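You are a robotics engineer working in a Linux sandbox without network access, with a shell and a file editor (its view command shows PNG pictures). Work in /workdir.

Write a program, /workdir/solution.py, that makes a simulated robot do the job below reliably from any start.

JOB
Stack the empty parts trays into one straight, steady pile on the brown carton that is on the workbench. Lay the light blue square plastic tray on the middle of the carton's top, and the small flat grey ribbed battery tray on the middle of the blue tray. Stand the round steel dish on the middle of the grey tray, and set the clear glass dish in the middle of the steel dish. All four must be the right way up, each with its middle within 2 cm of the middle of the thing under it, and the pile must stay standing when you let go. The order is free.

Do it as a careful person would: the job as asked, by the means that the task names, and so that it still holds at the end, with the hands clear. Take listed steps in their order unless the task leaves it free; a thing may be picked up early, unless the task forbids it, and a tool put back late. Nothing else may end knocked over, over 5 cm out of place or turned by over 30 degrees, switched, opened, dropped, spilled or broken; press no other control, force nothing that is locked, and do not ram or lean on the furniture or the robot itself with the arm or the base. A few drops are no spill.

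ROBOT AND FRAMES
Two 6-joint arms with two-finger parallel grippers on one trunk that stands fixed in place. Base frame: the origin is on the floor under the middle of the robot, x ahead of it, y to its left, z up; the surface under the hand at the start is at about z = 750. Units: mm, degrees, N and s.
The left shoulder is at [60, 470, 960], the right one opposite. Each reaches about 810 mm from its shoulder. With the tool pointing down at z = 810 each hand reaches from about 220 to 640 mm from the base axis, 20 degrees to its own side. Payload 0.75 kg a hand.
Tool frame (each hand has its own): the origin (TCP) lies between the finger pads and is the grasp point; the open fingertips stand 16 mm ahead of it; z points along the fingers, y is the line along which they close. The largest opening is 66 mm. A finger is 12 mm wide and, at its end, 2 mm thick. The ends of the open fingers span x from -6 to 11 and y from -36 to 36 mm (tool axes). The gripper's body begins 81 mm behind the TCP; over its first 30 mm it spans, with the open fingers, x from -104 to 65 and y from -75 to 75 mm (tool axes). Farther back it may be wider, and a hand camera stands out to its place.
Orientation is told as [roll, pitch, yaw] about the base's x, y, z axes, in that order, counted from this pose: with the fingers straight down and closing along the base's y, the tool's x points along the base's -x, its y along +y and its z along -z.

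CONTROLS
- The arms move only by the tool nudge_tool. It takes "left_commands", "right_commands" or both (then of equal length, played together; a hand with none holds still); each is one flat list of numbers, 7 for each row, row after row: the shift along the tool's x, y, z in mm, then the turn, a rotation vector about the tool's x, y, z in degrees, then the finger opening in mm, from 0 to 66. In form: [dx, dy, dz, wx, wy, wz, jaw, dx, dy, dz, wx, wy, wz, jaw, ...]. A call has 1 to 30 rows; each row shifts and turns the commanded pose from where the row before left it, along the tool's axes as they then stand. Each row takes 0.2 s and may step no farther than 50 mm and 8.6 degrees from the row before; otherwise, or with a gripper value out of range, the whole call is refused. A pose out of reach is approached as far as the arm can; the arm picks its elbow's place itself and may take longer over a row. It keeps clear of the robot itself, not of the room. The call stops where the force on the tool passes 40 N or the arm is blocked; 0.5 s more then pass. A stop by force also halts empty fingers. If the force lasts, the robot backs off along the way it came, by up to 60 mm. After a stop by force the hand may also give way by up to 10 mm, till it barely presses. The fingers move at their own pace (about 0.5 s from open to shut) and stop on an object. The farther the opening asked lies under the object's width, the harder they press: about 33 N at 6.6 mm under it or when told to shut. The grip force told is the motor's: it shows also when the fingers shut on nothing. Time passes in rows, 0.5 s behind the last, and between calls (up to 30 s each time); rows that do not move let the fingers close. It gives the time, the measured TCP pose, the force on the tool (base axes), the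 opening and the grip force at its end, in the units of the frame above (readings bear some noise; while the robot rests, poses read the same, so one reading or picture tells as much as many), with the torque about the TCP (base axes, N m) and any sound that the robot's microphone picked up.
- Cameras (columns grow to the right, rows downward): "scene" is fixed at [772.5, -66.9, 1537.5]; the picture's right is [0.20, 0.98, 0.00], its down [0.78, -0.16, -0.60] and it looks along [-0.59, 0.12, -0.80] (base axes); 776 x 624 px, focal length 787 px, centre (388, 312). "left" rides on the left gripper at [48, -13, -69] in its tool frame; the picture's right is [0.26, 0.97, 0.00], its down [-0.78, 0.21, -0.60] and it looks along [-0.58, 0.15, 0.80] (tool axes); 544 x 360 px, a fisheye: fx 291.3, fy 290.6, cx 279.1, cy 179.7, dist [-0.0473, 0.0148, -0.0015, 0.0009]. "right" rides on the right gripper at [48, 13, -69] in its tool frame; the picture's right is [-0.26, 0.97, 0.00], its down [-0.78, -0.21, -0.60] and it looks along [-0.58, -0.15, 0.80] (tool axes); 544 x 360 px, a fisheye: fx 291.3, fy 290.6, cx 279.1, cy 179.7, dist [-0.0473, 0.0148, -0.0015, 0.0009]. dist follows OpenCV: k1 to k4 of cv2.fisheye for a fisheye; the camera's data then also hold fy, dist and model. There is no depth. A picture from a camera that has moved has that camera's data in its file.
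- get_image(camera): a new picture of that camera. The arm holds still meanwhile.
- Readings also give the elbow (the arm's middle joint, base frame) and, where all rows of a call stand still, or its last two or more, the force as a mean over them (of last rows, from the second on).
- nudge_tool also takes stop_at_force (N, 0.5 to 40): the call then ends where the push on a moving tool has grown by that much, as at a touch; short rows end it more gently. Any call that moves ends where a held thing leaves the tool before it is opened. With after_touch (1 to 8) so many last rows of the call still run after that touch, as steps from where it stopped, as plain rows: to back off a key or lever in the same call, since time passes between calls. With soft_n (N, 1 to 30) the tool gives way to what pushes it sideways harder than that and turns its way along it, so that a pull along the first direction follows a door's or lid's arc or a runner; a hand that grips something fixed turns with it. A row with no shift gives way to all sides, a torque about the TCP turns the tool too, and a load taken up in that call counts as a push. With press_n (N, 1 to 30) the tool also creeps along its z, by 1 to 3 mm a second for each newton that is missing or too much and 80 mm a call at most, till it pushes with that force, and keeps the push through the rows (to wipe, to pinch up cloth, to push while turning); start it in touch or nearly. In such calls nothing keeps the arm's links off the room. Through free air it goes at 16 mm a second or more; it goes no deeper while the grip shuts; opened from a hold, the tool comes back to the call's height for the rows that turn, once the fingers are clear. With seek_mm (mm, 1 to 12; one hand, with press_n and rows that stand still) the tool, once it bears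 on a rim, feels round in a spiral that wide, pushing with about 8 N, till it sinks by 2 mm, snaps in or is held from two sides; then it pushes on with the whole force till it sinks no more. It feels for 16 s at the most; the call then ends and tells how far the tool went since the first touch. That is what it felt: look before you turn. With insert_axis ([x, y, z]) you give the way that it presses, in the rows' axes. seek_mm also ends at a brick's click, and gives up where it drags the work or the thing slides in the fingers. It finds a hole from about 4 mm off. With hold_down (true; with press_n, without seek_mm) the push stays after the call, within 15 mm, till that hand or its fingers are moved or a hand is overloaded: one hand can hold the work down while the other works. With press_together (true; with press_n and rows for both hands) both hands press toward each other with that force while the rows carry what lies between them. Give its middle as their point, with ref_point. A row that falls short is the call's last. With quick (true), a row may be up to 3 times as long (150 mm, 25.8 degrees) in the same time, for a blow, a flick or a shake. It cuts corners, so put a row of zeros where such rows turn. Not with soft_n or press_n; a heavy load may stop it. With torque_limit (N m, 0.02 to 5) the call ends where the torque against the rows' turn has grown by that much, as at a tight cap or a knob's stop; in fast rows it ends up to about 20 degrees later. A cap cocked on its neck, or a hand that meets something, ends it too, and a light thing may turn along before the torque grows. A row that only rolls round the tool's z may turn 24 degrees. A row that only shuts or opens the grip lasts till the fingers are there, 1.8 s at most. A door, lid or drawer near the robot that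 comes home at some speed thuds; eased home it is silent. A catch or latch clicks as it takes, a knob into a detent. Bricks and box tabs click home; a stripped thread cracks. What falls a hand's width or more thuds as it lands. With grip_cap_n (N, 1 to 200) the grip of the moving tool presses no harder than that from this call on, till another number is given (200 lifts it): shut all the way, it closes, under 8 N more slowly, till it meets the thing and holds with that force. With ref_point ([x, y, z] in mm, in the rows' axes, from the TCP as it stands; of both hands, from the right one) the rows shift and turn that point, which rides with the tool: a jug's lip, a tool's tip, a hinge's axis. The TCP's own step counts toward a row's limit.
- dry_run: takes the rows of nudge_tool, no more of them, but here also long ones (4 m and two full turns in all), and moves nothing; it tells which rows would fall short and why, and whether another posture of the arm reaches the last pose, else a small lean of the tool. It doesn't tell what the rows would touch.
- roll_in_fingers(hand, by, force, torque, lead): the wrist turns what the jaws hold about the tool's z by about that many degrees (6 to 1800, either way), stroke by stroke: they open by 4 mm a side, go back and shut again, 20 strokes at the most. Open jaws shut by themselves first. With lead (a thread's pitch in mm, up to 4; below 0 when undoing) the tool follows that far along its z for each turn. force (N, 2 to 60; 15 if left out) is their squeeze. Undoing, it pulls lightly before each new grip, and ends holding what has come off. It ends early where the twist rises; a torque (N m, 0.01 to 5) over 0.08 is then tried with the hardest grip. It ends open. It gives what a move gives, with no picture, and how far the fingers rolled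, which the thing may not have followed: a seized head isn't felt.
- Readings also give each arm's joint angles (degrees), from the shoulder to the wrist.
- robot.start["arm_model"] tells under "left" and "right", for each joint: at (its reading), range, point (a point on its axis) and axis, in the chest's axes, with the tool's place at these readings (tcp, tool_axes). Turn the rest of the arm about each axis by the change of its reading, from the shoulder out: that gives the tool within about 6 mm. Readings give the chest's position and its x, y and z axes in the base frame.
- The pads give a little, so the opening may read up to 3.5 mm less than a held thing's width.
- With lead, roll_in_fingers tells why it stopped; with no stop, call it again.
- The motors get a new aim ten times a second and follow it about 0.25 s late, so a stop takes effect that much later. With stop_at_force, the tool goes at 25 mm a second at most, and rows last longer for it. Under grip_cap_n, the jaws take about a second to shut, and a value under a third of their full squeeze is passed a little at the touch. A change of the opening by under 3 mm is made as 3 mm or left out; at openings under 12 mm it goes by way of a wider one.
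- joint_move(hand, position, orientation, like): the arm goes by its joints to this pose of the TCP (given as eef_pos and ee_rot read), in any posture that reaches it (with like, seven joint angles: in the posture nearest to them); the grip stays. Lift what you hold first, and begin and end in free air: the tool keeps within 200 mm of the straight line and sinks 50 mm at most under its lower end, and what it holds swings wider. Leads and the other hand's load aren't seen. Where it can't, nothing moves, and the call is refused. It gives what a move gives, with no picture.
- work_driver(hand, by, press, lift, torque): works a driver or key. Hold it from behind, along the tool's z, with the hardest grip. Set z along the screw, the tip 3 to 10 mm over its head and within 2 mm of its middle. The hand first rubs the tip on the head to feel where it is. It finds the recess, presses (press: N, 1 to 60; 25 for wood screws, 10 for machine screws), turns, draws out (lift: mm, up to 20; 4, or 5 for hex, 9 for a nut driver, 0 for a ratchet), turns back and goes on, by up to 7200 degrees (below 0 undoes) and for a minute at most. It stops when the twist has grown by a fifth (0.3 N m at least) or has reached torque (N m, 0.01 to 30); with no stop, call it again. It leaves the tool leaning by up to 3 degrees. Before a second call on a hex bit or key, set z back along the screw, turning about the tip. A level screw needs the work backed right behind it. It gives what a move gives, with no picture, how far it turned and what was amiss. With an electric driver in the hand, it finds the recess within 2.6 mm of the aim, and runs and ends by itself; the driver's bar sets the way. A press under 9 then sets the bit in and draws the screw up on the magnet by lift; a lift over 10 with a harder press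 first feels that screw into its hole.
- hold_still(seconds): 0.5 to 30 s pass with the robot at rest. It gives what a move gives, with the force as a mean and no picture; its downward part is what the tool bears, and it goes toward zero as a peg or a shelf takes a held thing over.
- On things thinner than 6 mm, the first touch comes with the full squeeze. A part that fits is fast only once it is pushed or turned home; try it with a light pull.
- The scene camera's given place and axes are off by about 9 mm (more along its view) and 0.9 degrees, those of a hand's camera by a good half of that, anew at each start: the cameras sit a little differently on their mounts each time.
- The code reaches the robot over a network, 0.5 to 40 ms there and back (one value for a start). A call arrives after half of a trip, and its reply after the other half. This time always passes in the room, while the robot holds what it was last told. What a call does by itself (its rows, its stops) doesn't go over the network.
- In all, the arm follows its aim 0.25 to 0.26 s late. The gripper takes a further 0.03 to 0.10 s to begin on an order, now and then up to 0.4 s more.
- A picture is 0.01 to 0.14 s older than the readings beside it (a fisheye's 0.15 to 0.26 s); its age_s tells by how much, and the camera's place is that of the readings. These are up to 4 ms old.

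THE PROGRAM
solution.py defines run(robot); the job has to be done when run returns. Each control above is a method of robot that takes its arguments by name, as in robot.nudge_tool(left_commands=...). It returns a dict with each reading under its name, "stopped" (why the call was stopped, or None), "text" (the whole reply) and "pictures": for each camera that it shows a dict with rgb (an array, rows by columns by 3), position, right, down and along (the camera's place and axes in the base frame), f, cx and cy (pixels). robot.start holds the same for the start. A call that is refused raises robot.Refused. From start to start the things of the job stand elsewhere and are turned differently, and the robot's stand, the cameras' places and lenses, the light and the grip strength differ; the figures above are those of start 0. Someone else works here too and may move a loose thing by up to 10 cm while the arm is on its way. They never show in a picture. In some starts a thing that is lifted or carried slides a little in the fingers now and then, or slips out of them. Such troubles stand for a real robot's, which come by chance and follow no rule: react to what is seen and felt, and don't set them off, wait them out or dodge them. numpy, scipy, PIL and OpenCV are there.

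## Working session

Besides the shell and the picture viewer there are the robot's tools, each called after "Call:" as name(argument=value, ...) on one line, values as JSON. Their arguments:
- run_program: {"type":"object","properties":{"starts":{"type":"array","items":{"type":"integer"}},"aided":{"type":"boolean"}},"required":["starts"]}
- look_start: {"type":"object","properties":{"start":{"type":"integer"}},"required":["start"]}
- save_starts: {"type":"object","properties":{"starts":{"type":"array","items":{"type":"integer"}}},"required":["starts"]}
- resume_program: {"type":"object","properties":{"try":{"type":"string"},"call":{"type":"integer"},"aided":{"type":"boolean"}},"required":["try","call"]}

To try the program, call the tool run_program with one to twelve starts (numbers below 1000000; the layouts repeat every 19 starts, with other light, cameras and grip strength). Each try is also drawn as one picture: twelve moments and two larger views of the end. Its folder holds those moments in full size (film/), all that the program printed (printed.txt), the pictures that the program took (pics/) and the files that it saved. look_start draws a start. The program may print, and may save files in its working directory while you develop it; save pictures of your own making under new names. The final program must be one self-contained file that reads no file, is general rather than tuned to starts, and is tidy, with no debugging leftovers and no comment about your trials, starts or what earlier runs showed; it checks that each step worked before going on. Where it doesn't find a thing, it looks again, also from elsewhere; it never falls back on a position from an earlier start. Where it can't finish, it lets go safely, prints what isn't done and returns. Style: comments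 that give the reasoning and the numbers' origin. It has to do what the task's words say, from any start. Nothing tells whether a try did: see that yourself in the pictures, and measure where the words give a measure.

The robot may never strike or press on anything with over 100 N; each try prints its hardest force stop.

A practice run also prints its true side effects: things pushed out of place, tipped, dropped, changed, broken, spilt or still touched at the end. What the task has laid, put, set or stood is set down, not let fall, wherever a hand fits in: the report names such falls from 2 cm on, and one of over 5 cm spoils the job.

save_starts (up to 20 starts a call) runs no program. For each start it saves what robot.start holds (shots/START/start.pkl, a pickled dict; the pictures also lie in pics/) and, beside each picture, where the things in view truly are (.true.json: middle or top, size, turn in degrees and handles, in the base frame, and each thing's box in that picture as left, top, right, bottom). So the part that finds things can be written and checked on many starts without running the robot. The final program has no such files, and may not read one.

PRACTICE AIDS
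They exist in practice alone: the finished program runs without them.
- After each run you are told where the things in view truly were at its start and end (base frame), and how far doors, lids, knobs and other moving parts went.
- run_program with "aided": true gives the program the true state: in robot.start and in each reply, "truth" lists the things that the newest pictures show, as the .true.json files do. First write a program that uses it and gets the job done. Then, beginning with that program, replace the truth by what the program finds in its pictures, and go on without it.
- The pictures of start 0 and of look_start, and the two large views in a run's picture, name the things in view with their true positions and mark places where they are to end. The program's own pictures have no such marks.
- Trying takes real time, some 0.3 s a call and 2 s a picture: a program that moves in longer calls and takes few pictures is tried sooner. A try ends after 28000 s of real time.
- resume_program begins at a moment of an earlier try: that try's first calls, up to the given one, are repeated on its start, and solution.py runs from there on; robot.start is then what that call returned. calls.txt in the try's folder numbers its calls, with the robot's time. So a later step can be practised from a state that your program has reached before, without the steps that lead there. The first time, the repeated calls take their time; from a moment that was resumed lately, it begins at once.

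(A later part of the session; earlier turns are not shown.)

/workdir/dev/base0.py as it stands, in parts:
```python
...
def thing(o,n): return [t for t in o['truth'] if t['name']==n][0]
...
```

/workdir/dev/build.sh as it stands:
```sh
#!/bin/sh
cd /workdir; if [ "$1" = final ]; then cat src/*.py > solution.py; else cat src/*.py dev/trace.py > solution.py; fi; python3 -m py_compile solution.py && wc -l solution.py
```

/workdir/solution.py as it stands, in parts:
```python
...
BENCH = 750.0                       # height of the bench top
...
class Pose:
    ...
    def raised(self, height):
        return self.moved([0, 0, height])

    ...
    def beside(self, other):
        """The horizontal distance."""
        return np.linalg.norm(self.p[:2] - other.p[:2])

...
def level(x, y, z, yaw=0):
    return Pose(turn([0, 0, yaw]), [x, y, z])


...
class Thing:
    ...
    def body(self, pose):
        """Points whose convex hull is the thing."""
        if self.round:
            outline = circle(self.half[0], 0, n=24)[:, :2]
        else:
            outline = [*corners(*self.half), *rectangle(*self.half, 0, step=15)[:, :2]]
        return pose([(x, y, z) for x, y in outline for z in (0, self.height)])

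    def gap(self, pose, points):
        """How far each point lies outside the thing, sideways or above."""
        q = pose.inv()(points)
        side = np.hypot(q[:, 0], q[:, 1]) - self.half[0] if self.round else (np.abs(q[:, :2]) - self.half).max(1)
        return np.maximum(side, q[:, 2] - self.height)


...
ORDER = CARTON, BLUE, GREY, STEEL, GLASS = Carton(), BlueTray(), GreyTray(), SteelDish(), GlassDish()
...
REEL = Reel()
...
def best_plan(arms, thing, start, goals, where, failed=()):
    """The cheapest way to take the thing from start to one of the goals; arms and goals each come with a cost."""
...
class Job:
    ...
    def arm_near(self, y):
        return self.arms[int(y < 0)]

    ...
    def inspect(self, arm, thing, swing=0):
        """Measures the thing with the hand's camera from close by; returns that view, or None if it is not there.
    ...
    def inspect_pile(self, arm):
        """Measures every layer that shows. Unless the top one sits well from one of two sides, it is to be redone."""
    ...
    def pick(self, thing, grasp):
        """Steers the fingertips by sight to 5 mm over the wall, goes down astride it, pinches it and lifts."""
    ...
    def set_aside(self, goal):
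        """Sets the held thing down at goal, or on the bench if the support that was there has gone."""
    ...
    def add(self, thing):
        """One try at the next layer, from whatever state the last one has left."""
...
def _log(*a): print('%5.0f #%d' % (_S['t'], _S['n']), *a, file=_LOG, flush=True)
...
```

```bash
cd /workdir && cat > dev/inject_g.py <<'E'


# ---- development: the robot itself puts each thing next to the platform or the carton, and forgets it ----
_add = Job.add; _done = set()
def _add2(self, thing):
    if thing is not BLUE and thing not in _done and thing not in self.lost and not self.held:
        _done.add(thing)
        rng = np.random.default_rng(int(abs(self.robot.start['pictures']['scene']['position'][0]) * 10) + ORDER.index(thing))
        edge = self.where[REEL].p[0] - 220 if REEL in self.where else 330
        arm = self.arm_near(self.where[thing].p[1])
        self.inspect_pile(arm)
        if self.inspect(arm, thing):
            home = self.where[thing]; goals = []; scene = None
            for _ in range(6000):
                g = level(*(home.p[:2] + rng.uniform(-130, 130, 2)), BENCH, home.yaw + (rng.uniform(-10, 10) if thing is GREY else rng.uniform(0, 360)))
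                b = thing.body(g)
                gaps = {o: o.gap(at.raised(BENCH - at.p[2]), b[::2]).min() for o, at in self.where.items() if o is not thing and (o is CARTON or o not in self.pile)}
                if min(gaps.values()) < 8 or b[:, 0].min() < edge + 8 or g.beside(home) < 45 or b[:, 0].max() > edge + 290: continue
                if (b[:, 0].min() < edge + 16) if edge < 205 else gaps[CARTON] < 13: goals.append((g, g.beside(home) / 100))
                if len(goals) > 25: break
            plan = best_plan({arm: 0}, thing, home, goals, self.where)
            if plan.grasp:
                _log('INJECT', thing, home.p, plan.goal.p)
                self.pick(thing, plan.grasp); self.set_aside(plan.goal)
                self.where[thing] = home
                _log('INJECTED')
            else: _log('NO INJECTION', thing, len(goals))
    _add(self, thing)
Job.add = _add2
E
sh dev/build.sh && cat dev/inject_g.py >> solution.py; cat dev/sum.py
```

```text
1552 solution.py
"""compact summary of runs: python3 dev/sum.py 012 [-v]"""
import sys,glob,re,numpy as np
def vec(s): return np.array([float(x) for x in s.split()])
for d in sorted(glob.glob(f'/workdir/runs/{sys.argv[1]}*'),key=lambda d:int(d.split('start')[-1])):
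    L=open(d+'/log.txt').read().split('\n'); print('==',d.split('/')[-1],[l for l in L if l.strip()][-1].strip())
    hold=None;rel=None;n=0;plan='';sc={};pile=''
    for l in L:
        t=l.split(None,2)
        if len(t)<3 or not t[1].startswith('#'):
            if l.strip(): print('   ',l[:200])
            continue
        c,b=t[1],t[2]
        m=re.match(r'(hold[*+]?|track|sight) (carton|\w+ \w+) ([\d.]+) ([\d.]+).*?(?:err|at) \[(.*?)\](?: yaw (\S+) tilt (\S+))?',b)
        if b.startswith('PLAN'): plan=' '.join(b.split()[1:2]+b.split()[3:7])+(' RELAY' if ' 750. ]' in b or '750.]' in b else '')
        elif b=='pick': n=0;sc={};pick=None
        elif m:
            e=vec(m[5]); sc.setdefault(m[1][:4]+m[2][:2],[]).append(float(m[3]))
            if m[1]=='hold': hold=(e,m[7],c,float(m[3]))
            elif m[1].startswith('hold'):
                if float(m[3])>hold[3]+0.06: print('   ',c,'slid from %.2f'%hold[3],re.sub(' +',' ',b)[:110]); hold=(e,m[7],c)
            elif m[1]=='track' and hold and hold[2]==c: rel=(hold[0]-e)[:2];n+=1; tilt=hold[1]; hold=(*hold[:2],None)
        elif b=='lower' and rel is not None: print('  ',c,plan,'| looks',n,'rel',rel.round(1),'tilt',tilt,'|',' '.join('%s %.2f'%(k,min(v)) for k,v in sc.items())); rel=None
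        elif b.startswith(('PRINT','STOPPED','force','set_as')): print('   ',c,b[:150])
        elif b.startswith('PILE'): pile=b
    P=re.findall(r'(\w+) +\[(.*?)\] t(\d+)',pile); p=[vec(x[1]) for x in P]
    print('   END',' '.join('%s %.0f z%.1f t%s'%(P[i][0],np.linalg.norm((p[i]-p[i-1])[:2]),p[i][2],P[i][2]) for i in range(1,len(P))))
```

Call:
run_program(starts=[201,202,210,213,228,204,206,216], aided=true)

```text
start 201: the program ran to its end; ended at 303 s after 187 calls; force stops 0; side effects: none; picture: runs/043_start201/film.png
truly, at the start (base frame, mm): board holder middle [400.0, 270.0, 797.0], turned 180.0 degrees; sensor board carton middle [297.0, 49.0, 775.0], turned -85.0 degrees; battery tray middle [409.0, -235.0, 754.0], turned 180.0 degrees; steel parts dish middle [305.0, -267.0, 763.0], turned -76.0 degrees; glass dish middle [283.0, 185.0, 766.0], turned -99.0 degrees; solder wire dispenser middle [486.0, -128.0, 758.0], turned 2.0 degrees; wire reel middle [400.0, 270.0, 770.0], turned 180.0 degrees; sensor board middle [570.0, -130.0, 756.0], turned -96.0 degrees; soldering iron cord middle [571.0, -338.0, 757.0]; fume extractor switch middle [703.0, -163.0, 883.0], turned to -12.0 degrees (shut -12.0, open 12.0); soldering iron middle [677.0, -240.0, 794.0], turned -90.0 degrees; controller board middle [570.0, 0.0, 758.0], turned -83.0 degrees; cross screwdriver middle [590.0, 185.0, 765.0], turned -175.0 degrees; extractor rotor middle [728.0, -120.0, 815.0], turned to 0.0 degrees (shut 0.0, open 360.0); fume extractor middle [735.0, -120.0, 824.0], turned -90.0 degrees; soldering iron stand middle [705.0, -240.0, 779.0], turned 180.0 degrees
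truly, at the end (base frame, mm): board holder middle [298.0, 50.0, 807.0], turned -175.0 degrees; sensor board carton middle [297.0, 49.0, 775.0], turned -85.0 degrees; battery tray middle [300.0, 51.0, 813.0], turned -85.0 degrees; steel parts dish middle [300.0, 53.0, 830.0], turned 8.0 degrees; glass dish middle [300.0, 53.0, 848.0], turned -147.0 degrees; wire reel middle [400.0, 270.0, 770.0], turned 180.0 degrees; cartridge fuse middle [495.0, -500.0, 753.0], turned -11.0 degrees; cartridge fuse middle [495.0, -550.0, 753.0], turned -11.0 degrees; magnifying glass middle [570.0, 500.0, 759.0], turned -160.0 degrees; soldering iron cord middle [571.0, -338.0, 757.0]; rechargeable battery middle [600.0, -440.0, 757.0], turned 180.0 degrees; solder wire dispenser middle [486.0, -128.0, 758.0], turned 2.0 degrees; usb stick middle [538.0, -591.0, 754.0], turned -110.0 degrees; leather desk pad middle [374.0, -738.0, 751.0], turned -179.0 degrees; cross screwdriver middle [590.0, 185.0, 765.0], turned -175.0 degrees; rechargeable battery middle [600.0, -600.0, 757.0], turned 180.0 degrees
truly, parts that move: fume extractor switch turns from -12 (shut) to 12 (open) degrees: -12 at the start, -12 to -12 on the way, -12 at the end; extractor rotor turns from 0 (shut) to 360 (open) degrees: 0 at the start, 0 to 0 on the way, 0 at the end; temperature knob turns from 0 (shut) to 240 (open) degrees: 0 at the start, 0 to 0 on the way, 0 at the end

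start 202: the program ran to its end; ended at 359 s after 225 calls; force stops 0; side effects: none; picture: runs/043_start202/film.png
truly, at the start (base frame, mm): board holder middle [400.0, 270.0, 797.0], turned 180.0 degrees; sensor board carton middle [332.0, 79.0, 775.0], turned -89.0 degrees; battery tray middle [283.0, -163.0, 754.0], turned 180.0 degrees; steel parts dish middle [333.0, -339.0, 763.0], turned -108.0 degrees; glass dish middle [286.0, 246.0, 766.0], turned -4.0 degrees; solder wire dispenser middle [486.0, -128.0, 758.0], turned 2.0 degrees; sensor board middle [570.0, -130.0, 756.0], turned -96.0 degrees; wire reel middle [400.0, 270.0, 770.0], turned 180.0 degrees; fume extractor switch middle [703.0, -163.0, 883.0], turned to -12.0 degrees (shut -12.0, open 12.0); controller board middle [570.0, 0.0, 758.0], turned -83.0 degrees; soldering iron cord middle [571.0, -338.0, 757.0]; soldering iron middle [677.0, -240.0, 794.0], turned -90.0 degrees; extractor rotor middle [728.0, -120.0, 815.0], turned to 0.0 degrees (shut 0.0, open 360.0); fume extractor middle [735.0, -120.0, 824.0], turned -90.0 degrees; soldering iron stand middle [705.0, -240.0, 779.0], turned 180.0 degrees; cross screwdriver middle [590.0, 185.0, 765.0], turned -175.0 degrees
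truly, at the end (base frame, mm): board holder middle [334.0, 78.0, 807.0], turned -179.0 degrees; sensor board carton middle [332.0, 79.0, 775.0], turned -89.0 degrees; battery tray middle [333.0, 74.0, 813.0], turned 92.0 degrees; steel parts dish middle [334.0, 76.0, 830.0], turned -1.0 degrees; glass dish middle [334.0, 76.0, 848.0], turned -85.0 degrees; cartridge fuse middle [495.0, -500.0, 753.0], turned -11.0 degrees; cartridge fuse middle [495.0, -550.0, 753.0], turned -11.0 degrees; soldering iron cord middle [571.0, -338.0, 757.0]; rechargeable battery middle [600.0, -440.0, 757.0], turned 180.0 degrees; usb stick middle [538.0, -591.0, 754.0], turned -110.0 degrees; solder wire dispenser middle [486.0, -128.0, 758.0], turned 2.0 degrees; leather desk pad middle [374.0, -738.0, 751.0], turned -179.0 degrees; rechargeable battery middle [600.0, -600.0, 757.0], turned 180.0 degrees; rechargeable battery middle [580.0, -630.0, 757.0], turned 180.0 degrees; soldering iron middle [677.0, -240.0, 794.0], turned -90.0 degrees; sensor board middle [570.0, -130.0, 756.0], turned -96.0 degrees
truly, parts that move: fume extractor switch turns from -12 (shut) to 12 (open) degrees: -12 at the start, -12 to -12 on the way, -12 at the end; extractor rotor turns from 0 (shut) to 360 (open) degrees: 0 at the start, 0 to 0 on the way, 0 at the end; temperature knob turns from 0 (shut) to 240 (open) degrees: 0 at the start, 0 to 0 on the way, 0 at the end

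start 210: the program ran to its end; ended at 278 s after 173 calls; force stops 0; side effects: none; picture: runs/043_start210/film.png
truly, at the start (base frame, mm): board holder middle [400.0, 320.0, 797.0], turned 180.0 degrees; sensor board carton middle [435.0, 67.0, 775.0], turned 92.0 degrees; battery tray middle [287.0, -80.0, 754.0], turned 180.0 degrees; steel parts dish middle [431.0, -207.0, 763.0], turned 91.0 degrees; glass dish middle [260.0, 85.0, 766.0], turned 139.0 degrees; solder wire dispenser middle [486.0, -78.0, 758.0], turned 2.0 degrees; wire reel middle [400.0, 320.0, 770.0], turned 180.0 degrees; sensor board middle [570.0, -80.0, 756.0], turned -96.0 degrees; controller board middle [570.0, 50.0, 758.0], turned -83.0 degrees; fume extractor switch middle [703.0, -113.0, 883.0], turned to -12.0 degrees (shut -12.0, open 12.0); soldering iron cord middle [571.0, -288.0, 757.0]; soldering iron middle [677.0, -190.0, 794.0], turned -90.0 degrees; cross screwdriver middle [590.0, 235.0, 765.0], turned -175.0 degrees; extractor rotor middle [728.0, -70.0, 815.0], turned to 0.0 degrees (shut 0.0, open 360.0); fume extractor middle [735.0, -70.0, 824.0], turned -90.0 degrees; antistatic brush middle [672.0, 160.0, 756.0], turned -172.0 degrees
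truly, at the end (base frame, mm): board holder middle [436.0, 66.0, 807.0], turned -179.0 degrees; sensor board carton middle [435.0, 67.0, 775.0], turned 92.0 degrees; battery tray middle [437.0, 64.0, 813.0], turned -89.0 degrees; steel parts dish middle [437.0, 65.0, 830.0], turned 166.0 degrees; glass dish middle [437.0, 65.0, 848.0], turned -136.0 degrees; wire reel middle [400.0, 320.0, 770.0], turned 180.0 degrees; cartridge fuse middle [495.0, -450.0, 753.0], turned -11.0 degrees; cartridge fuse middle [495.0, -500.0, 753.0], turned -11.0 degrees; usb stick middle [539.0, -541.0, 754.0], turned -110.0 degrees; soldering iron cord middle [571.0, -288.0, 757.0]; rechargeable battery middle [600.0, -390.0, 757.0], turned 180.0 degrees; leather desk pad middle [374.0, -688.0, 751.0], turned -179.0 degrees; rechargeable battery middle [580.0, -580.0, 757.0], turned 180.0 degrees; rechargeable battery middle [600.0, -550.0, 757.0], turned 180.0 degrees; cross screwdriver middle [590.0, 235.0, 765.0], turned -175.0 degrees; solder wire dispenser middle [486.0, -78.0, 758.0], turned 2.0 degrees
truly, parts that move: fume extractor switch turns from -12 (shut) to 12 (open) degrees: -12 at the start, -12 to -12 on the way, -12 at the end; extractor rotor turns from 0 (shut) to 360 (open) degrees: 0 at the start, 0 to 0 on the way, 0 at the end
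Trouble: the grey tray is no longer under the hand.

start 213: the program ran to its end; ended at 368 s after 221 calls; force stops 0; side effects: none; picture: runs/043_start213/film.png
truly, at the start (base frame, mm): board holder middle [400.0, 370.0, 797.0], turned 180.0 degrees; sensor board carton middle [370.0, 130.0, 775.0], turned -102.0 degrees; battery tray middle [269.0, -7.0, 754.0], turned 180.0 degrees; steel parts dish middle [251.0, -191.0, 763.0], turned -163.0 degrees; glass dish middle [306.0, 264.0, 766.0], turned -14.0 degrees; wire reel middle [400.0, 370.0, 770.0], turned 180.0 degrees; solder wire dispenser middle [486.0, -28.0, 758.0], turned 2.0 degrees; sensor board middle [570.0, -30.0, 756.0], turned -96.0 degrees; controller board middle [570.0, 100.0, 758.0], turned -83.0 degrees; fume extractor switch middle [703.0, -63.0, 883.0], turned to -12.0 degrees (shut -12.0, open 12.0); soldering iron middle [677.0, -140.0, 794.0], turned -90.0 degrees; soldering iron cord middle [571.0, -238.0, 757.0]; cross screwdriver middle [590.0, 285.0, 765.0], turned -175.0 degrees; extractor rotor middle [728.0, -20.0, 815.0], turned to 0.0 degrees (shut 0.0, open 360.0); fume extractor middle [735.0, -20.0, 824.0], turned -90.0 degrees; magnifying glass middle [570.0, 600.0, 759.0], turned -160.0 degrees
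truly, at the end (base frame, mm): board holder middle [373.0, 129.0, 807.0], turned 78.0 degrees; sensor board carton middle [370.0, 130.0, 775.0], turned -102.0 degrees; battery tray middle [374.0, 133.0, 813.0], turned 168.0 degrees; steel parts dish middle [372.0, 123.0, 830.0], turned 27.0 degrees; glass dish middle [372.0, 123.0, 848.0], turned -32.0 degrees; cartridge fuse middle [495.0, -400.0, 753.0], turned -11.0 degrees; cartridge fuse middle [495.0, -450.0, 753.0], turned -11.0 degrees; usb stick middle [539.0, -491.0, 754.0], turned -110.0 degrees; leather desk pad middle [374.0, -638.0, 751.0], turned -179.0 degrees; rechargeable battery middle [600.0, -340.0, 757.0], turned 180.0 degrees; rechargeable battery middle [580.0, -530.0, 757.0], turned 180.0 degrees; soldering iron cord middle [571.0, -238.0, 757.0]; rechargeable battery middle [600.0, -500.0, 757.0], turned 180.0 degrees; debug adapter middle [416.0, -713.0, 766.0], turned -180.0 degrees; wire reel middle [400.0, 370.0, 770.0], turned 180.0 degrees; ribbon cable middle [414.0, -737.0, 766.0], turned to -0.0 degrees (shut 0.0, open 80.0)
truly, parts that move: fume extractor switch turns from -12 (shut) to 12 (open) degrees: -12 at the start, -12 to -12 on the way, -12 at the end; extractor rotor turns from 0 (shut) to 360 (open) degrees: 0 at the start, 0 to 0 on the way, 0 at the end; ribbon cable turns from 0 (shut) to 80 (open) degrees: -0 at the start, -0 to -0 on the way, -0 at the end

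start 228: the program ran to its end; ended at 533 s after 295 calls; force stops 0; side effects: none; picture: runs/043_start228/film.png
truly, at the start (base frame, mm): board holder middle [400.0, 270.0, 797.0], turned 180.0 degrees; sensor board carton middle [420.0, 50.0, 775.0], turned 180.0 degrees; battery tray middle [298.0, -72.0, 754.0], turned 180.0 degrees; steel parts dish middle [381.0, -229.0, 763.0], turned 95.0 degrees; glass dish middle [296.0, 124.0, 766.0], turned 165.0 degrees; wire reel middle [400.0, 270.0, 770.0], turned 180.0 degrees; cross screwdriver middle [590.0, 185.0, 765.0], turned -175.0 degrees; controller board middle [570.0, 0.0, 758.0], turned -83.0 degrees; solder wire dispenser middle [486.0, -128.0, 758.0], turned 2.0 degrees; antistatic brush middle [672.0, 110.0, 756.0], turned -172.0 degrees; magnifying glass middle [570.0, 500.0, 759.0], turned -160.0 degrees; sensor board middle [570.0, -130.0, 756.0], turned -96.0 degrees
truly, at the end (base frame, mm): board holder middle [421.0, 51.0, 807.0], turned 180.0 degrees; sensor board carton middle [420.0, 50.0, 775.0], turned 180.0 degrees; battery tray middle [418.0, 54.0, 813.0], turned 90.0 degrees; steel parts dish middle [419.0, 55.0, 830.0], turned 170.0 degrees; glass dish middle [419.0, 55.0, 848.0], turned 95.0 degrees; wire reel middle [400.0, 270.0, 770.0], turned 180.0 degrees; leather desk pad middle [374.0, -738.0, 751.0], turned -179.0 degrees; magnifying glass middle [570.0, 500.0, 759.0], turned -160.0 degrees; black test probe middle [310.0, -867.0, 756.0], turned -85.0 degrees; red test probe middle [281.0, -880.0, 756.0], turned -87.0 degrees; debug adapter middle [416.0, -813.0, 766.0], turned -180.0 degrees; blue hook-up wire middle [363.0, -884.0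, 777.0]; red hook-up wire middle [367.0, -887.0, 780.0]; ribbon cable middle [414.0, -837.0, 766.0], turned to -0.0 degrees (shut 0.0, open 80.0); black hook-up wire middle [369.0, -887.0, 777.0]; orange hook-up wire middle [375.0, -889.0, 774.0]
truly, parts that move: fume extractor switch turns from -12 (shut) to 12 (open) degrees: -12 at the start, -12 to -12 on the way, -12 at the end; extractor rotor turns from 0 (shut) to 360 (open) degrees: 0 at the start, 0 to 0 on the way, 0 at the end; ribbon cable turns from 0 (shut) to 80 (open) degrees: -0 at the start, -0 to -0 on the way, -0 at the end; ribbon cable turns from 0 (shut) to 80 (open) degrees: -0.1 at the start, -0.1 to -0.1 on the way, -0.1 at the end; ribbon cable turns from 0 (shut) to 80 (open) degrees: 0 at the start, 0 to 0 on the way, -0 at the end; ribbon cable turns from 0 (shut) to 80 (open) degrees: 0 at the start, 0 to 0 on the way, 0 at the end; ribbon cable turns from 0 (shut) to 80 (open) degrees: -0 at the start, -0 to -0 on the way, -0 at the end; ribbon cable turns from 0 (shut) to 80 (open) degrees: 0 at the start, 0 to 0 on the way, 0 at the end
Trouble: the grey tray is no longer under the hand.
Trouble: the grey tray is not where it was last seen.
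Trouble: the pile cannot be checked, as the carton is not seen.

start 204: the program ran to its end; ended at 295 s after 194 calls; force stops 0; side effects: none; picture: runs/043_start204/film.png
truly, at the start (base frame, mm): board holder middle [450.0, 270.0, 797.0], turned 180.0 degrees; sensor board carton middle [436.0, 83.0, 775.0], turned 176.0 degrees; battery tray middle [361.0, -81.0, 754.0], turned 180.0 degrees; steel parts dish middle [459.0, -323.0, 763.0], turned 33.0 degrees; glass dish middle [301.0, 45.0, 766.0], turned 87.0 degrees; wire reel middle [450.0, 270.0, 770.0], turned 180.0 degrees; solder wire dispenser middle [536.0, -128.0, 758.0], turned 2.0 degrees; cross screwdriver middle [640.0, 185.0, 765.0], turned -175.0 degrees; controller board middle [620.0, 0.0, 758.0], turned -83.0 degrees; sensor board middle [620.0, -130.0, 756.0], turned -96.0 degrees; antistatic brush middle [722.0, 110.0, 756.0], turned -172.0 degrees; soldering iron cord middle [621.0, -338.0, 757.0]; fume extractor switch middle [753.0, -163.0, 883.0], turned to -12.0 degrees (shut -12.0, open 12.0); soldering iron middle [727.0, -240.0, 794.0], turned -90.0 degrees
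truly, at the end (base frame, mm): board holder middle [438.0, 81.0, 807.0], turned 176.0 degrees; sensor board carton middle [436.0, 83.0, 775.0], turned 176.0 degrees; battery tray middle [437.0, 80.0, 813.0], turned -94.0 degrees; steel parts dish middle [440.0, 83.0, 830.0], turned 135.0 degrees; glass dish middle [440.0, 83.0, 848.0], turned -22.0 degrees; wire reel middle [450.0, 270.0, 770.0], turned -180.0 degrees; cartridge fuse middle [545.0, -500.0, 753.0], turned -11.0 degrees; cartridge fuse middle [545.0, -550.0, 753.0], turned -11.0 degrees; magnifying glass middle [620.0, 500.0, 759.0], turned -160.0 degrees; soldering iron cord middle [621.0, -338.0, 757.0]; usb stick middle [588.0, -591.0, 754.0], turned -110.0 degrees; solder wire dispenser middle [536.0, -128.0, 758.0], turned 2.0 degrees; rechargeable battery middle [650.0, -440.0, 757.0], turned 180.0 degrees; leather desk pad middle [424.0, -738.0, 751.0], turned -179.0 degrees; cross screwdriver middle [640.0, 185.0, 765.0], turned -175.0 degrees; rechargeable battery middle [630.0, -630.0, 757.0], turned 180.0 degrees
truly, parts that move: fume extractor switch turns from -12 (shut) to 12 (open) degrees: -12 at the start, -12 to -12 on the way, -12 at the end; extractor rotor turns from 0 (shut) to 360 (open) degrees: 0 at the start, 0 to 0 on the way, 0 at the end; temperature knob turns from 0 (shut) to 240 (open) degrees: 0 at the start, 0 to 0 on the way, 0 at the end

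start 206: the program ran to its end; ended at 353 s after 232 calls; force stops 0; side effects: none; picture: runs/043_start206/film.png
truly, at the start (base frame, mm): board holder middle [450.0, 270.0, 797.0], turned 180.0 degrees; sensor board carton middle [446.0, 24.0, 775.0], turned 105.0 degrees; battery tray middle [446.0, -147.0, 754.0], turned 180.0 degrees; steel parts dish middle [417.0, -275.0, 763.0], turned 124.0 degrees; glass dish middle [293.0, 109.0, 766.0], turned -81.0 degrees; wire reel middle [450.0, 270.0, 770.0], turned 180.0 degrees; solder wire dispenser middle [536.0, -128.0, 758.0], turned 2.0 degrees; controller board middle [620.0, 0.0, 758.0], turned -83.0 degrees; cross screwdriver middle [640.0, 185.0, 765.0], turned -175.0 degrees; sensor board middle [620.0, -130.0, 756.0], turned -96.0 degrees; antistatic brush middle [722.0, 110.0, 756.0], turned -172.0 degrees; soldering iron cord middle [621.0, -338.0, 757.0]
truly, at the end (base frame, mm): board holder middle [447.0, 22.0, 807.0], turned 105.0 degrees; sensor board carton middle [446.0, 24.0, 775.0], turned 105.0 degrees; battery tray middle [444.0, 22.0, 813.0], turned -164.0 degrees; steel parts dish middle [444.0, 25.0, 830.0], turned -152.0 degrees; glass dish middle [444.0, 25.0, 848.0], turned 170.0 degrees; wire reel middle [450.0, 270.0, 770.0], turned 180.0 degrees; cartridge fuse middle [545.0, -500.0, 753.0], turned -11.0 degrees; cartridge fuse middle [545.0, -550.0, 753.0], turned -11.0 degrees; magnifying glass middle [620.0, 500.0, 759.0], turned -160.0 degrees; soldering iron cord middle [621.0, -338.0, 757.0]; usb stick middle [588.0, -591.0, 754.0], turned -110.0 degrees; solder wire dispenser middle [536.0, -128.0, 758.0], turned 2.0 degrees; rechargeable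 battery middle [650.0, -440.0, 757.0], turned 180.0 degrees; leather desk pad middle [424.0, -738.0, 751.0], turned -179.0 degrees
truly, parts that move: fume extractor switch turns from -12 (shut) to 12 (open) degrees: -12 at the start, -12 to -12 on the way, -12 at the end; extractor rotor turns from 0 (shut) to 360 (open) degrees: 0 at the start, 0 to 0 on the way, 0 at the end; temperature knob turns from 0 (shut) to 240 (open) degrees: 0 at the start, 0 to 0 on the way, 0 at the end
Trouble: the right arm's move ended early (stopped in row 5 (right hand): the held thing left the tool; the commanded pose is now the measured one).
Trouble: the steel dish is no longer under the hand.

start 216: the program ran to its end; ended at 293 s after 193 calls; force stops 0; side effects: none; picture: runs/043_start216/film.png
truly, at the start (base frame, mm): board holder middle [450.0, 320.0, 797.0], turned 180.0 degrees; sensor board carton middle [424.0, 33.0, 775.0], turned 2.0 degrees; battery tray middle [477.0, -158.0, 754.0], turned 180.0 degrees; steel parts dish middle [301.0, -91.0, 763.0], turned -86.0 degrees; glass dish middle [323.0, 282.0, 766.0], turned -69.0 degrees; wire reel middle [450.0, 320.0, 770.0], turned 180.0 degrees; solder wire dispenser middle [536.0, -78.0, 758.0], turned 2.0 degrees; sensor board middle [620.0, -80.0, 756.0], turned -96.0 degrees; cross screwdriver middle [640.0, 235.0, 765.0], turned -175.0 degrees; controller board middle [620.0, 50.0, 758.0], turned -83.0 degrees; soldering iron cord middle [621.0, -288.0, 757.0]; fume extractor switch middle [753.0, -113.0, 883.0], turned to -12.0 degrees (shut -12.0, open 12.0); soldering iron middle [727.0, -190.0, 794.0], turned -90.0 degrees; magnifying glass middle [620.0,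 550.0, 759.0], turned -160.0 degrees
truly, at the end (base frame, mm): board holder middle [426.0, 32.0, 807.0], turned -179.0 degrees; sensor board carton middle [424.0, 33.0, 775.0], turned 2.0 degrees; battery tray middle [427.0, 34.0, 813.0], turned -89.0 degrees; steel parts dish middle [427.0, 37.0, 830.0], turned 35.0 degrees; glass dish middle [427.0, 37.0, 848.0], turned -173.0 degrees; wire reel middle [450.0, 320.0, 770.0], turned 180.0 degrees; cartridge fuse middle [545.0, -450.0, 753.0], turned -11.0 degrees; cartridge fuse middle [545.0, -500.0, 753.0], turned -11.0 degrees; leather desk pad middle [424.0, -688.0, 751.0], turned -179.0 degrees; usb stick middle [589.0, -541.0, 754.0], turned -110.0 degrees; magnifying glass middle [620.0, 550.0, 759.0], turned -160.0 degrees; soldering iron cord middle [621.0, -288.0, 757.0]; rechargeable battery middle [650.0, -390.0, 757.0], turned 180.0 degrees; rechargeable battery middle [630.0, -580.0, 757.0], turned 180.0 degrees; cross screwdriver middle [640.0, 235.0, 765.0], turned -175.0 degrees; rechargeable battery middle [650.0, -550.0, 757.0], turned 180.0 degrees
truly, parts that move: fume extractor switch turns from -12 (shut) to 12 (open) degrees: -12 at the start, -12 to -12 on the way, -12 at the end; extractor rotor turns from 0 (shut) to 360 (open) degrees: 0 at the start, 0 to 0 on the way, 0 at the end
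Trouble: the glass dish is no longer under the hand.
```

```bash
cd /workdir && sed -i "s/'force','set_as'/'force','INJECT ','NO INJ','find'/; s/b.split()\[3:7\]/b.split()[3:8]/" dev/sum.py && python3 dev/sum.py 043 | grep -v " blue " | sed 's/  */ /g' | cut -c1-150
```

```text
== 043_start201 303 #187 cpu 67
 #40 NO INJECTION grey tray 0
 #57 slid from 0.68 hold+ grey tray 0.75 0.69 s3 [ 1.8 -0.2 -1.2 -3. -0.5 -0.6] err [ 4.7 -4.8 0.1] yaw -1 tilt 3.1/4 sp0.4
 #65 grey right 1.1 g0 lean 5 | looks 3 rel [1.9 0.8] tilt 1.2/1 | tracgr 0.71 holdgr 0.67 tracbl 0.74
 #77 INJECT steel dish [ 309.9 -275. 750. ] [ 241.4 -261.5 750. ]
 #116 slid from 0.70 hold* steel dish 0.82 0.56 s3 [ 0.7 0.6 -6. 0.7 1. 0.3] err [ 6.8 -5.1 0.1] yaw 0 tilt 1.0/2 sp1.5
 #120 steel right 0.9 g0 lean 5 | looks 3 rel [1.9 1. ] tilt 0.1/1 | tracst 0.61 holdst 0.70 tracbl 0.80
 #133 INJECT glass dish [286.7 187.2 750. ] [241.2 175.5 750. ]
 #168 slid from 0.65 hold+ glass dish 0.74 0.47 s1 [-0.7 -0.5 0.8 -1.5 3.6 0.1] err [ 1.7 -1.5 1.3] yaw 0 tilt 4.0/1 sp1.7
 #175 slid from 0.70 hold+ glass dish 0.77 0.48 s1 [-1.3 0.9 -4.1 1.3 3. 0.1] err [6.9 1.2 1.8] yaw 0 tilt 2.5/5 sp1.7
 #178 glass left 1.6 g0 lean 5 | looks 4 rel [0.9 0.8] tilt 0.3/3 | tracgl 0.66 holdgl 0.65 tracbl 0.85 tracst 0.60
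== 043_start202 359 #225 cpu 67
 #39 INJECT grey tray [ 282.6 -160.2 750. ] [ 235.9 -159.3 750. ]
 #53 slid from 0.72 hold+ grey tray 0.79 0.70 s1 [-1.2 0.4 -2.4 1.5 3. 0.4] err [-7.4 3.8 -1.9] yaw -0 tilt 2.8/1 sp0.5
 #74 slid from 0.72 hold+ grey tray 0.79 0.72 s1 [-1.2 0.8 -1.7 0.7 2.7 -0.7] err [-10. 4.2 -1.8] yaw 1 tilt 3.0/0 sp0.6
 #83 grey right 2.9 g0 lean 22 | looks 3 rel [-0.2 3. ] tilt 0.6/2 | tracgr 0.76 holdgr 0.70 tracbl 0.80
 #86 slid from 0.62 hold* grey tray 0.75 0.60 s1 [-0.2 -1.6 2.1 -3.4 0.1 -0.1] err [-8.8 4.7 0.2] yaw 0 tilt 2.8/2 sp0.6
 #97 INJECT steel dish [ 328.6 -338.1 750. ] [ 241.5 -340.8 750. ]
 #146 steel right 1.1 g0 lean 5 | looks 3 rel [2.2 0.6] tilt 0.3/1 | tracst 0.67 holdst 0.73 tracbl 0.81
 #160 INJECT glass dish [294. 244.3 750. ] [243. 252.1 750. ]
 #176 slid from 0.50 hold* glass dish 0.66 0.44 s1 [ 1.2 0. -3.4 -2. -0.5 -0.2] err [ 7.4 -0.2 -2.3] yaw 0 tilt 2.4/2 sp2.3
 #178 slid from 0.50 hold* glass dish 0.66 0.44 s1 [ 1.3 0.2 -3.1 -1.6 -0.6 -0.2] err [ 7.1 -0.8 -2.3] yaw 0 tilt 1.9/2 sp2.4
 #202 slid from 0.56 hold* glass dish 0.67 0.43 s1 [ 1.1 4.5 -0.2 3.4 -0.2 -0.4] err [6.9 0.1 0.6] yaw 0 tilt 3.8/2 sp2.1
 #211 slid from 0.84 hold+ glass dish 0.91 0.44 s0 [-1.4 1.1 -1.8 0.9 2.5 0.1] err [ 9.5 -0.9 -0.5] yaw 0 tilt 2.2/4 sp2.1
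 #216 glass left 1.5 g0 lean 5 | looks 4 rel [ 2.2 -0.4] tilt 0.0/2 | tracgl 0.72 holdgl 0.56 tracbl 0.81 tracst 0.57
== 043_start204 295 #194 cpu 69
 #43 INJECT grey tray [366.9 -79.7 750. ] [406.1 -44.3 750. ]
 #89 grey right 6.0 g0 lean 35 | looks 3 rel [ 0.2 -0.1] tilt 0.4/0 | tracgr 0.73 holdgr 0.71 tracbl 0.75
 #101 NO INJECTION steel dish 0
 #121 steel right 2.6 g0 lean 14 | looks 3 rel [1. 0.8] tilt 0.4/2 | tracst 0.84 holdst 0.82 tracbl 0.71
 #136 INJECT glass dish [300.1 50.2 750. ] [326.6 -1.9 750. ]
 #150 slid from 0.72 hold+ glass dish 0.83 0.46 s1 [-1.5 -0.7 -3.7 -0.5 1.5 -0.2] err [-0.2 3.7 0.7] yaw 0 tilt 0.8/1 sp2.0
 #185 glass left 0.3 g0 lean 5 | looks 3 rel [2.8 0.1] tilt 0.5/2 | tracgl 0.84 holdgl 0.77 tracbl 0.87 tracst 0.53
== 043_start206 353 #232 cpu 92
 #41 INJECT grey tray [ 451. -146. 750.] [ 358.5 -104.4 750. ]
 #80 STOPPED stopped in row 5 (right hand): the held thing left the tool; the commanded pose is now the measured one
 #80 PRINT Trouble: the right arm's move ended early (stopped in row 5 (right hand): the held thing left the tool; the commanded pose is now the measu
 #80 find
 #103 slid from 0.62 hold* grey tray 0.68 0.68 s0 [-1.4 -0.7 0.8 -1. 1.9 -0.9] err [ 6.2 3.5 -0.4] yaw 0 tilt 2.8/2 sp0.7
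 #108 grey right 4.0 g0 lean 22 | looks 3 rel [2.9 0. ] tilt 2.8/1 | tracgr 0.69 holdgr 0.62 tracbl 0.78
 #120 NO INJECTION steel dish 0
 #129 PRINT Trouble: the steel dish is no longer under the hand.
 #148 slid from 0.22 hold* steel dish 0.83 0.62 s5 [ 1.3 1.6 -9. 0.5 1.2 0.5] err [3.2 4.3 0.7] yaw 0 tilt 1.0/1 sp1.4
 #154 steel right 1.1 g0 lean 14 | looks 3 rel [0.6 0.6] tilt 0.2/0 | tracst 0.82 holdst 0.22 tracbl 0.86
 #168 INJECT glass dish [290.9 111.3 750. ] [348.5 107.2 750. ]
 #187 slid from 0.73 hold+ glass dish 0.84 0.47 s1 [-0.4 -1.7 -3.8 -2.9 0.3 -0.1] err [1.3 1.8 1.6] yaw 0 tilt 2.6/3 sp2.0
 #216 slid from 0.65 hold* glass dish 0.88 0.44 s2 [-0.3 -1.8 -5.7 -1. 1. -0.4] err [-1.9 1.1 1.3] yaw 0 tilt 0.8/4 sp2.1
 #223 glass left 0.9 g0 lean 14 | looks 3 rel [3.2 0.1] tilt 0.2/4 | tracgl 0.83 holdgl 0.65 tracbl 0.80 tracst 0.63
== 043_start210 278 #173 cpu 65
 #42 INJECT grey tray [286.7 -74.4 750. ] [231.6 -40.3 750. ]
 #45 PRINT Trouble: the grey tray is no longer under the hand.
 #70 grey right 4.2 g0 lean 29 | looks 3 rel [-0.6 0.7] tilt 0.2/1 | tracgr 0.71 holdgr 0.70 tracbl 0.81
 #82 NO INJECTION steel dish 0
 #102 steel right 1.9 g0 lean 14 | looks 3 rel [1.3 0.3] tilt 0.7/1 | tracst 0.84 holdst 0.80 tracbl 0.88
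 #115 INJECT glass dish [258.4 84.7 750. ] [234.4 128.5 750. ]
 #154 slid from 0.33 hold* glass dish 0.90 0.48 s4 [-0. -2.2 -7.3 -5.4 -1.2 -0.3] err [-0.2 0.4 0.8] yaw 0 tilt 5.0/4 sp1.8
 #164 glass left 1.9 g0 lean 14 | looks 4 rel [0.1 0.6] tilt 0.1/1 | tracgl 0.78 holdgl 0.33 tracbl 0.81 tracst 0.58
== 043_start213 368 #221 cpu 75
 #43 INJECT grey tray [265.5 -11. 750. ] [241.9 -52.1 750. ]
 #94 grey left 7.8 g0 lean 5 | looks 3 rel [-0.2 -0.2] tilt 0.2/0 | tracgr 0.63 holdgr 0.62 tracbl 0.00 tracca 0.00
 #107 INJECT steel dish [ 248.2 -195. 750. ] [ 250.8 -246.1 750. ]
 #154 steel right 2.8 g0 lean 14 | looks 3 rel [1.4 1.6] tilt 0.2/1 | tracst 0.83 holdst 0.81 tracbl 0.73
 #167 INJECT glass dish [320.7 267.1 750. ] [245.7 269.5 750. ]
 #176 slid from 0.65 hold+ glass dish 0.73 0.47 s0 [ 1.7 -0.6 1.3 -1. -3.7 -0.1] err [16.9 3.3 2.1] yaw 0 tilt 4.0/2 sp1.7
 #182 slid from 0.53 hold* glass dish 0.73 0.46 s1 [-0.9 1.2 2.2 4.2 3.2 0.1] err [13.9 2.7 2.5] yaw 0 tilt 5.0/0 sp1.8
 #212 glass left 1.5 g0 lean 5 | looks 3 rel [ 1.1 -0.1] tilt 0.2/2 | tracgl 0.64 holdgl 0.52 tracbl 0.80 tracst 0.59
== 043_start216 293 #193 cpu 69
 #40 INJECT grey tray [ 478.6 -155.1 750. ] [439.5 -98.1 750. ]
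 #81 grey right 5.3 g0 lean 22 | looks 3 rel [0.8 0.7] tilt 0.2/1 | tracgr 0.75 holdgr 0.73 tracbl 0.77
 #93 INJECT steel dish [301.1 -84. 750. ] [354.7 -90.1 750. ]
 #137 steel right 0.9 g0 lean 5 | looks 3 rel [1.1 0.3] tilt 0.3/0 | tracst 0.78 holdst 0.79 tracbl 0.81
 #151 INJECT glass dish [320. 282.4 750. ] [348.5 159.7 750. ]
 #154 PRINT Trouble: the glass dish is no longer under the hand.
 #179 slid from 0.69 hold+ glass dish 0.76 0.43 s0 [-0.8 -3. -0.9 -1.9 0.4 -0.3] err [-3.7 -0.3 0.7] yaw 0 tilt 1.3/1 sp2.0
 #184 glass left 1.0 g0 lean 5 | looks 3 rel [ 1.9 -0.5] tilt 0.3/3 | tracgl 0.80 holdgl 0.69 tracbl 0.80 tracst 0.60
== 043_start228 533 #295 cpu 168
 #38 INJECT grey tray [300.8 -70.9 750. ] [228.3 -39.3 750. ]
 #72 PRINT Trouble: the grey tray is no longer under the hand.
 #83 PRINT Trouble: the grey tray is not where it was last seen.
 #83 find
 #97 find
 #149 PRINT Trouble: the pile cannot be checked, as the carton is not seen.
 #149 find
 #184 grey left 1.5 g0 lean 14 | looks 3 rel [-0.6 0. ] tilt 0.1/0 | tracgr 0.66 holdgr 0.64 tracbl 0.65
 #197 NO INJECTION steel dish 0
 #217 steel right 1.2 g0 lean 5 | looks 3 rel [1.7 1. ] tilt 0.3/2 | tracst 0.80 holdst 0.66 tracbl 0.78
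 #230 INJECT glass dish [290.9 122.9 750. ] [235.4 31.6 750. ]
 #250 slid from 0.72 hold+ glass dish 0.79 0.43 s0 [-1.2 -0.1 -0.6 -0.8 1.7 -0.1] err [-6.2 -3.9 -0.1] yaw 0 tilt 2.1/0 sp2.1
 #286 glass left 1.7 g0 lean 14 | looks 4 rel [1.7 1. ] tilt 0.1/1 | tracgl 0.72 holdgl 0.80 tracbl 0.84 tracst 0.63
```

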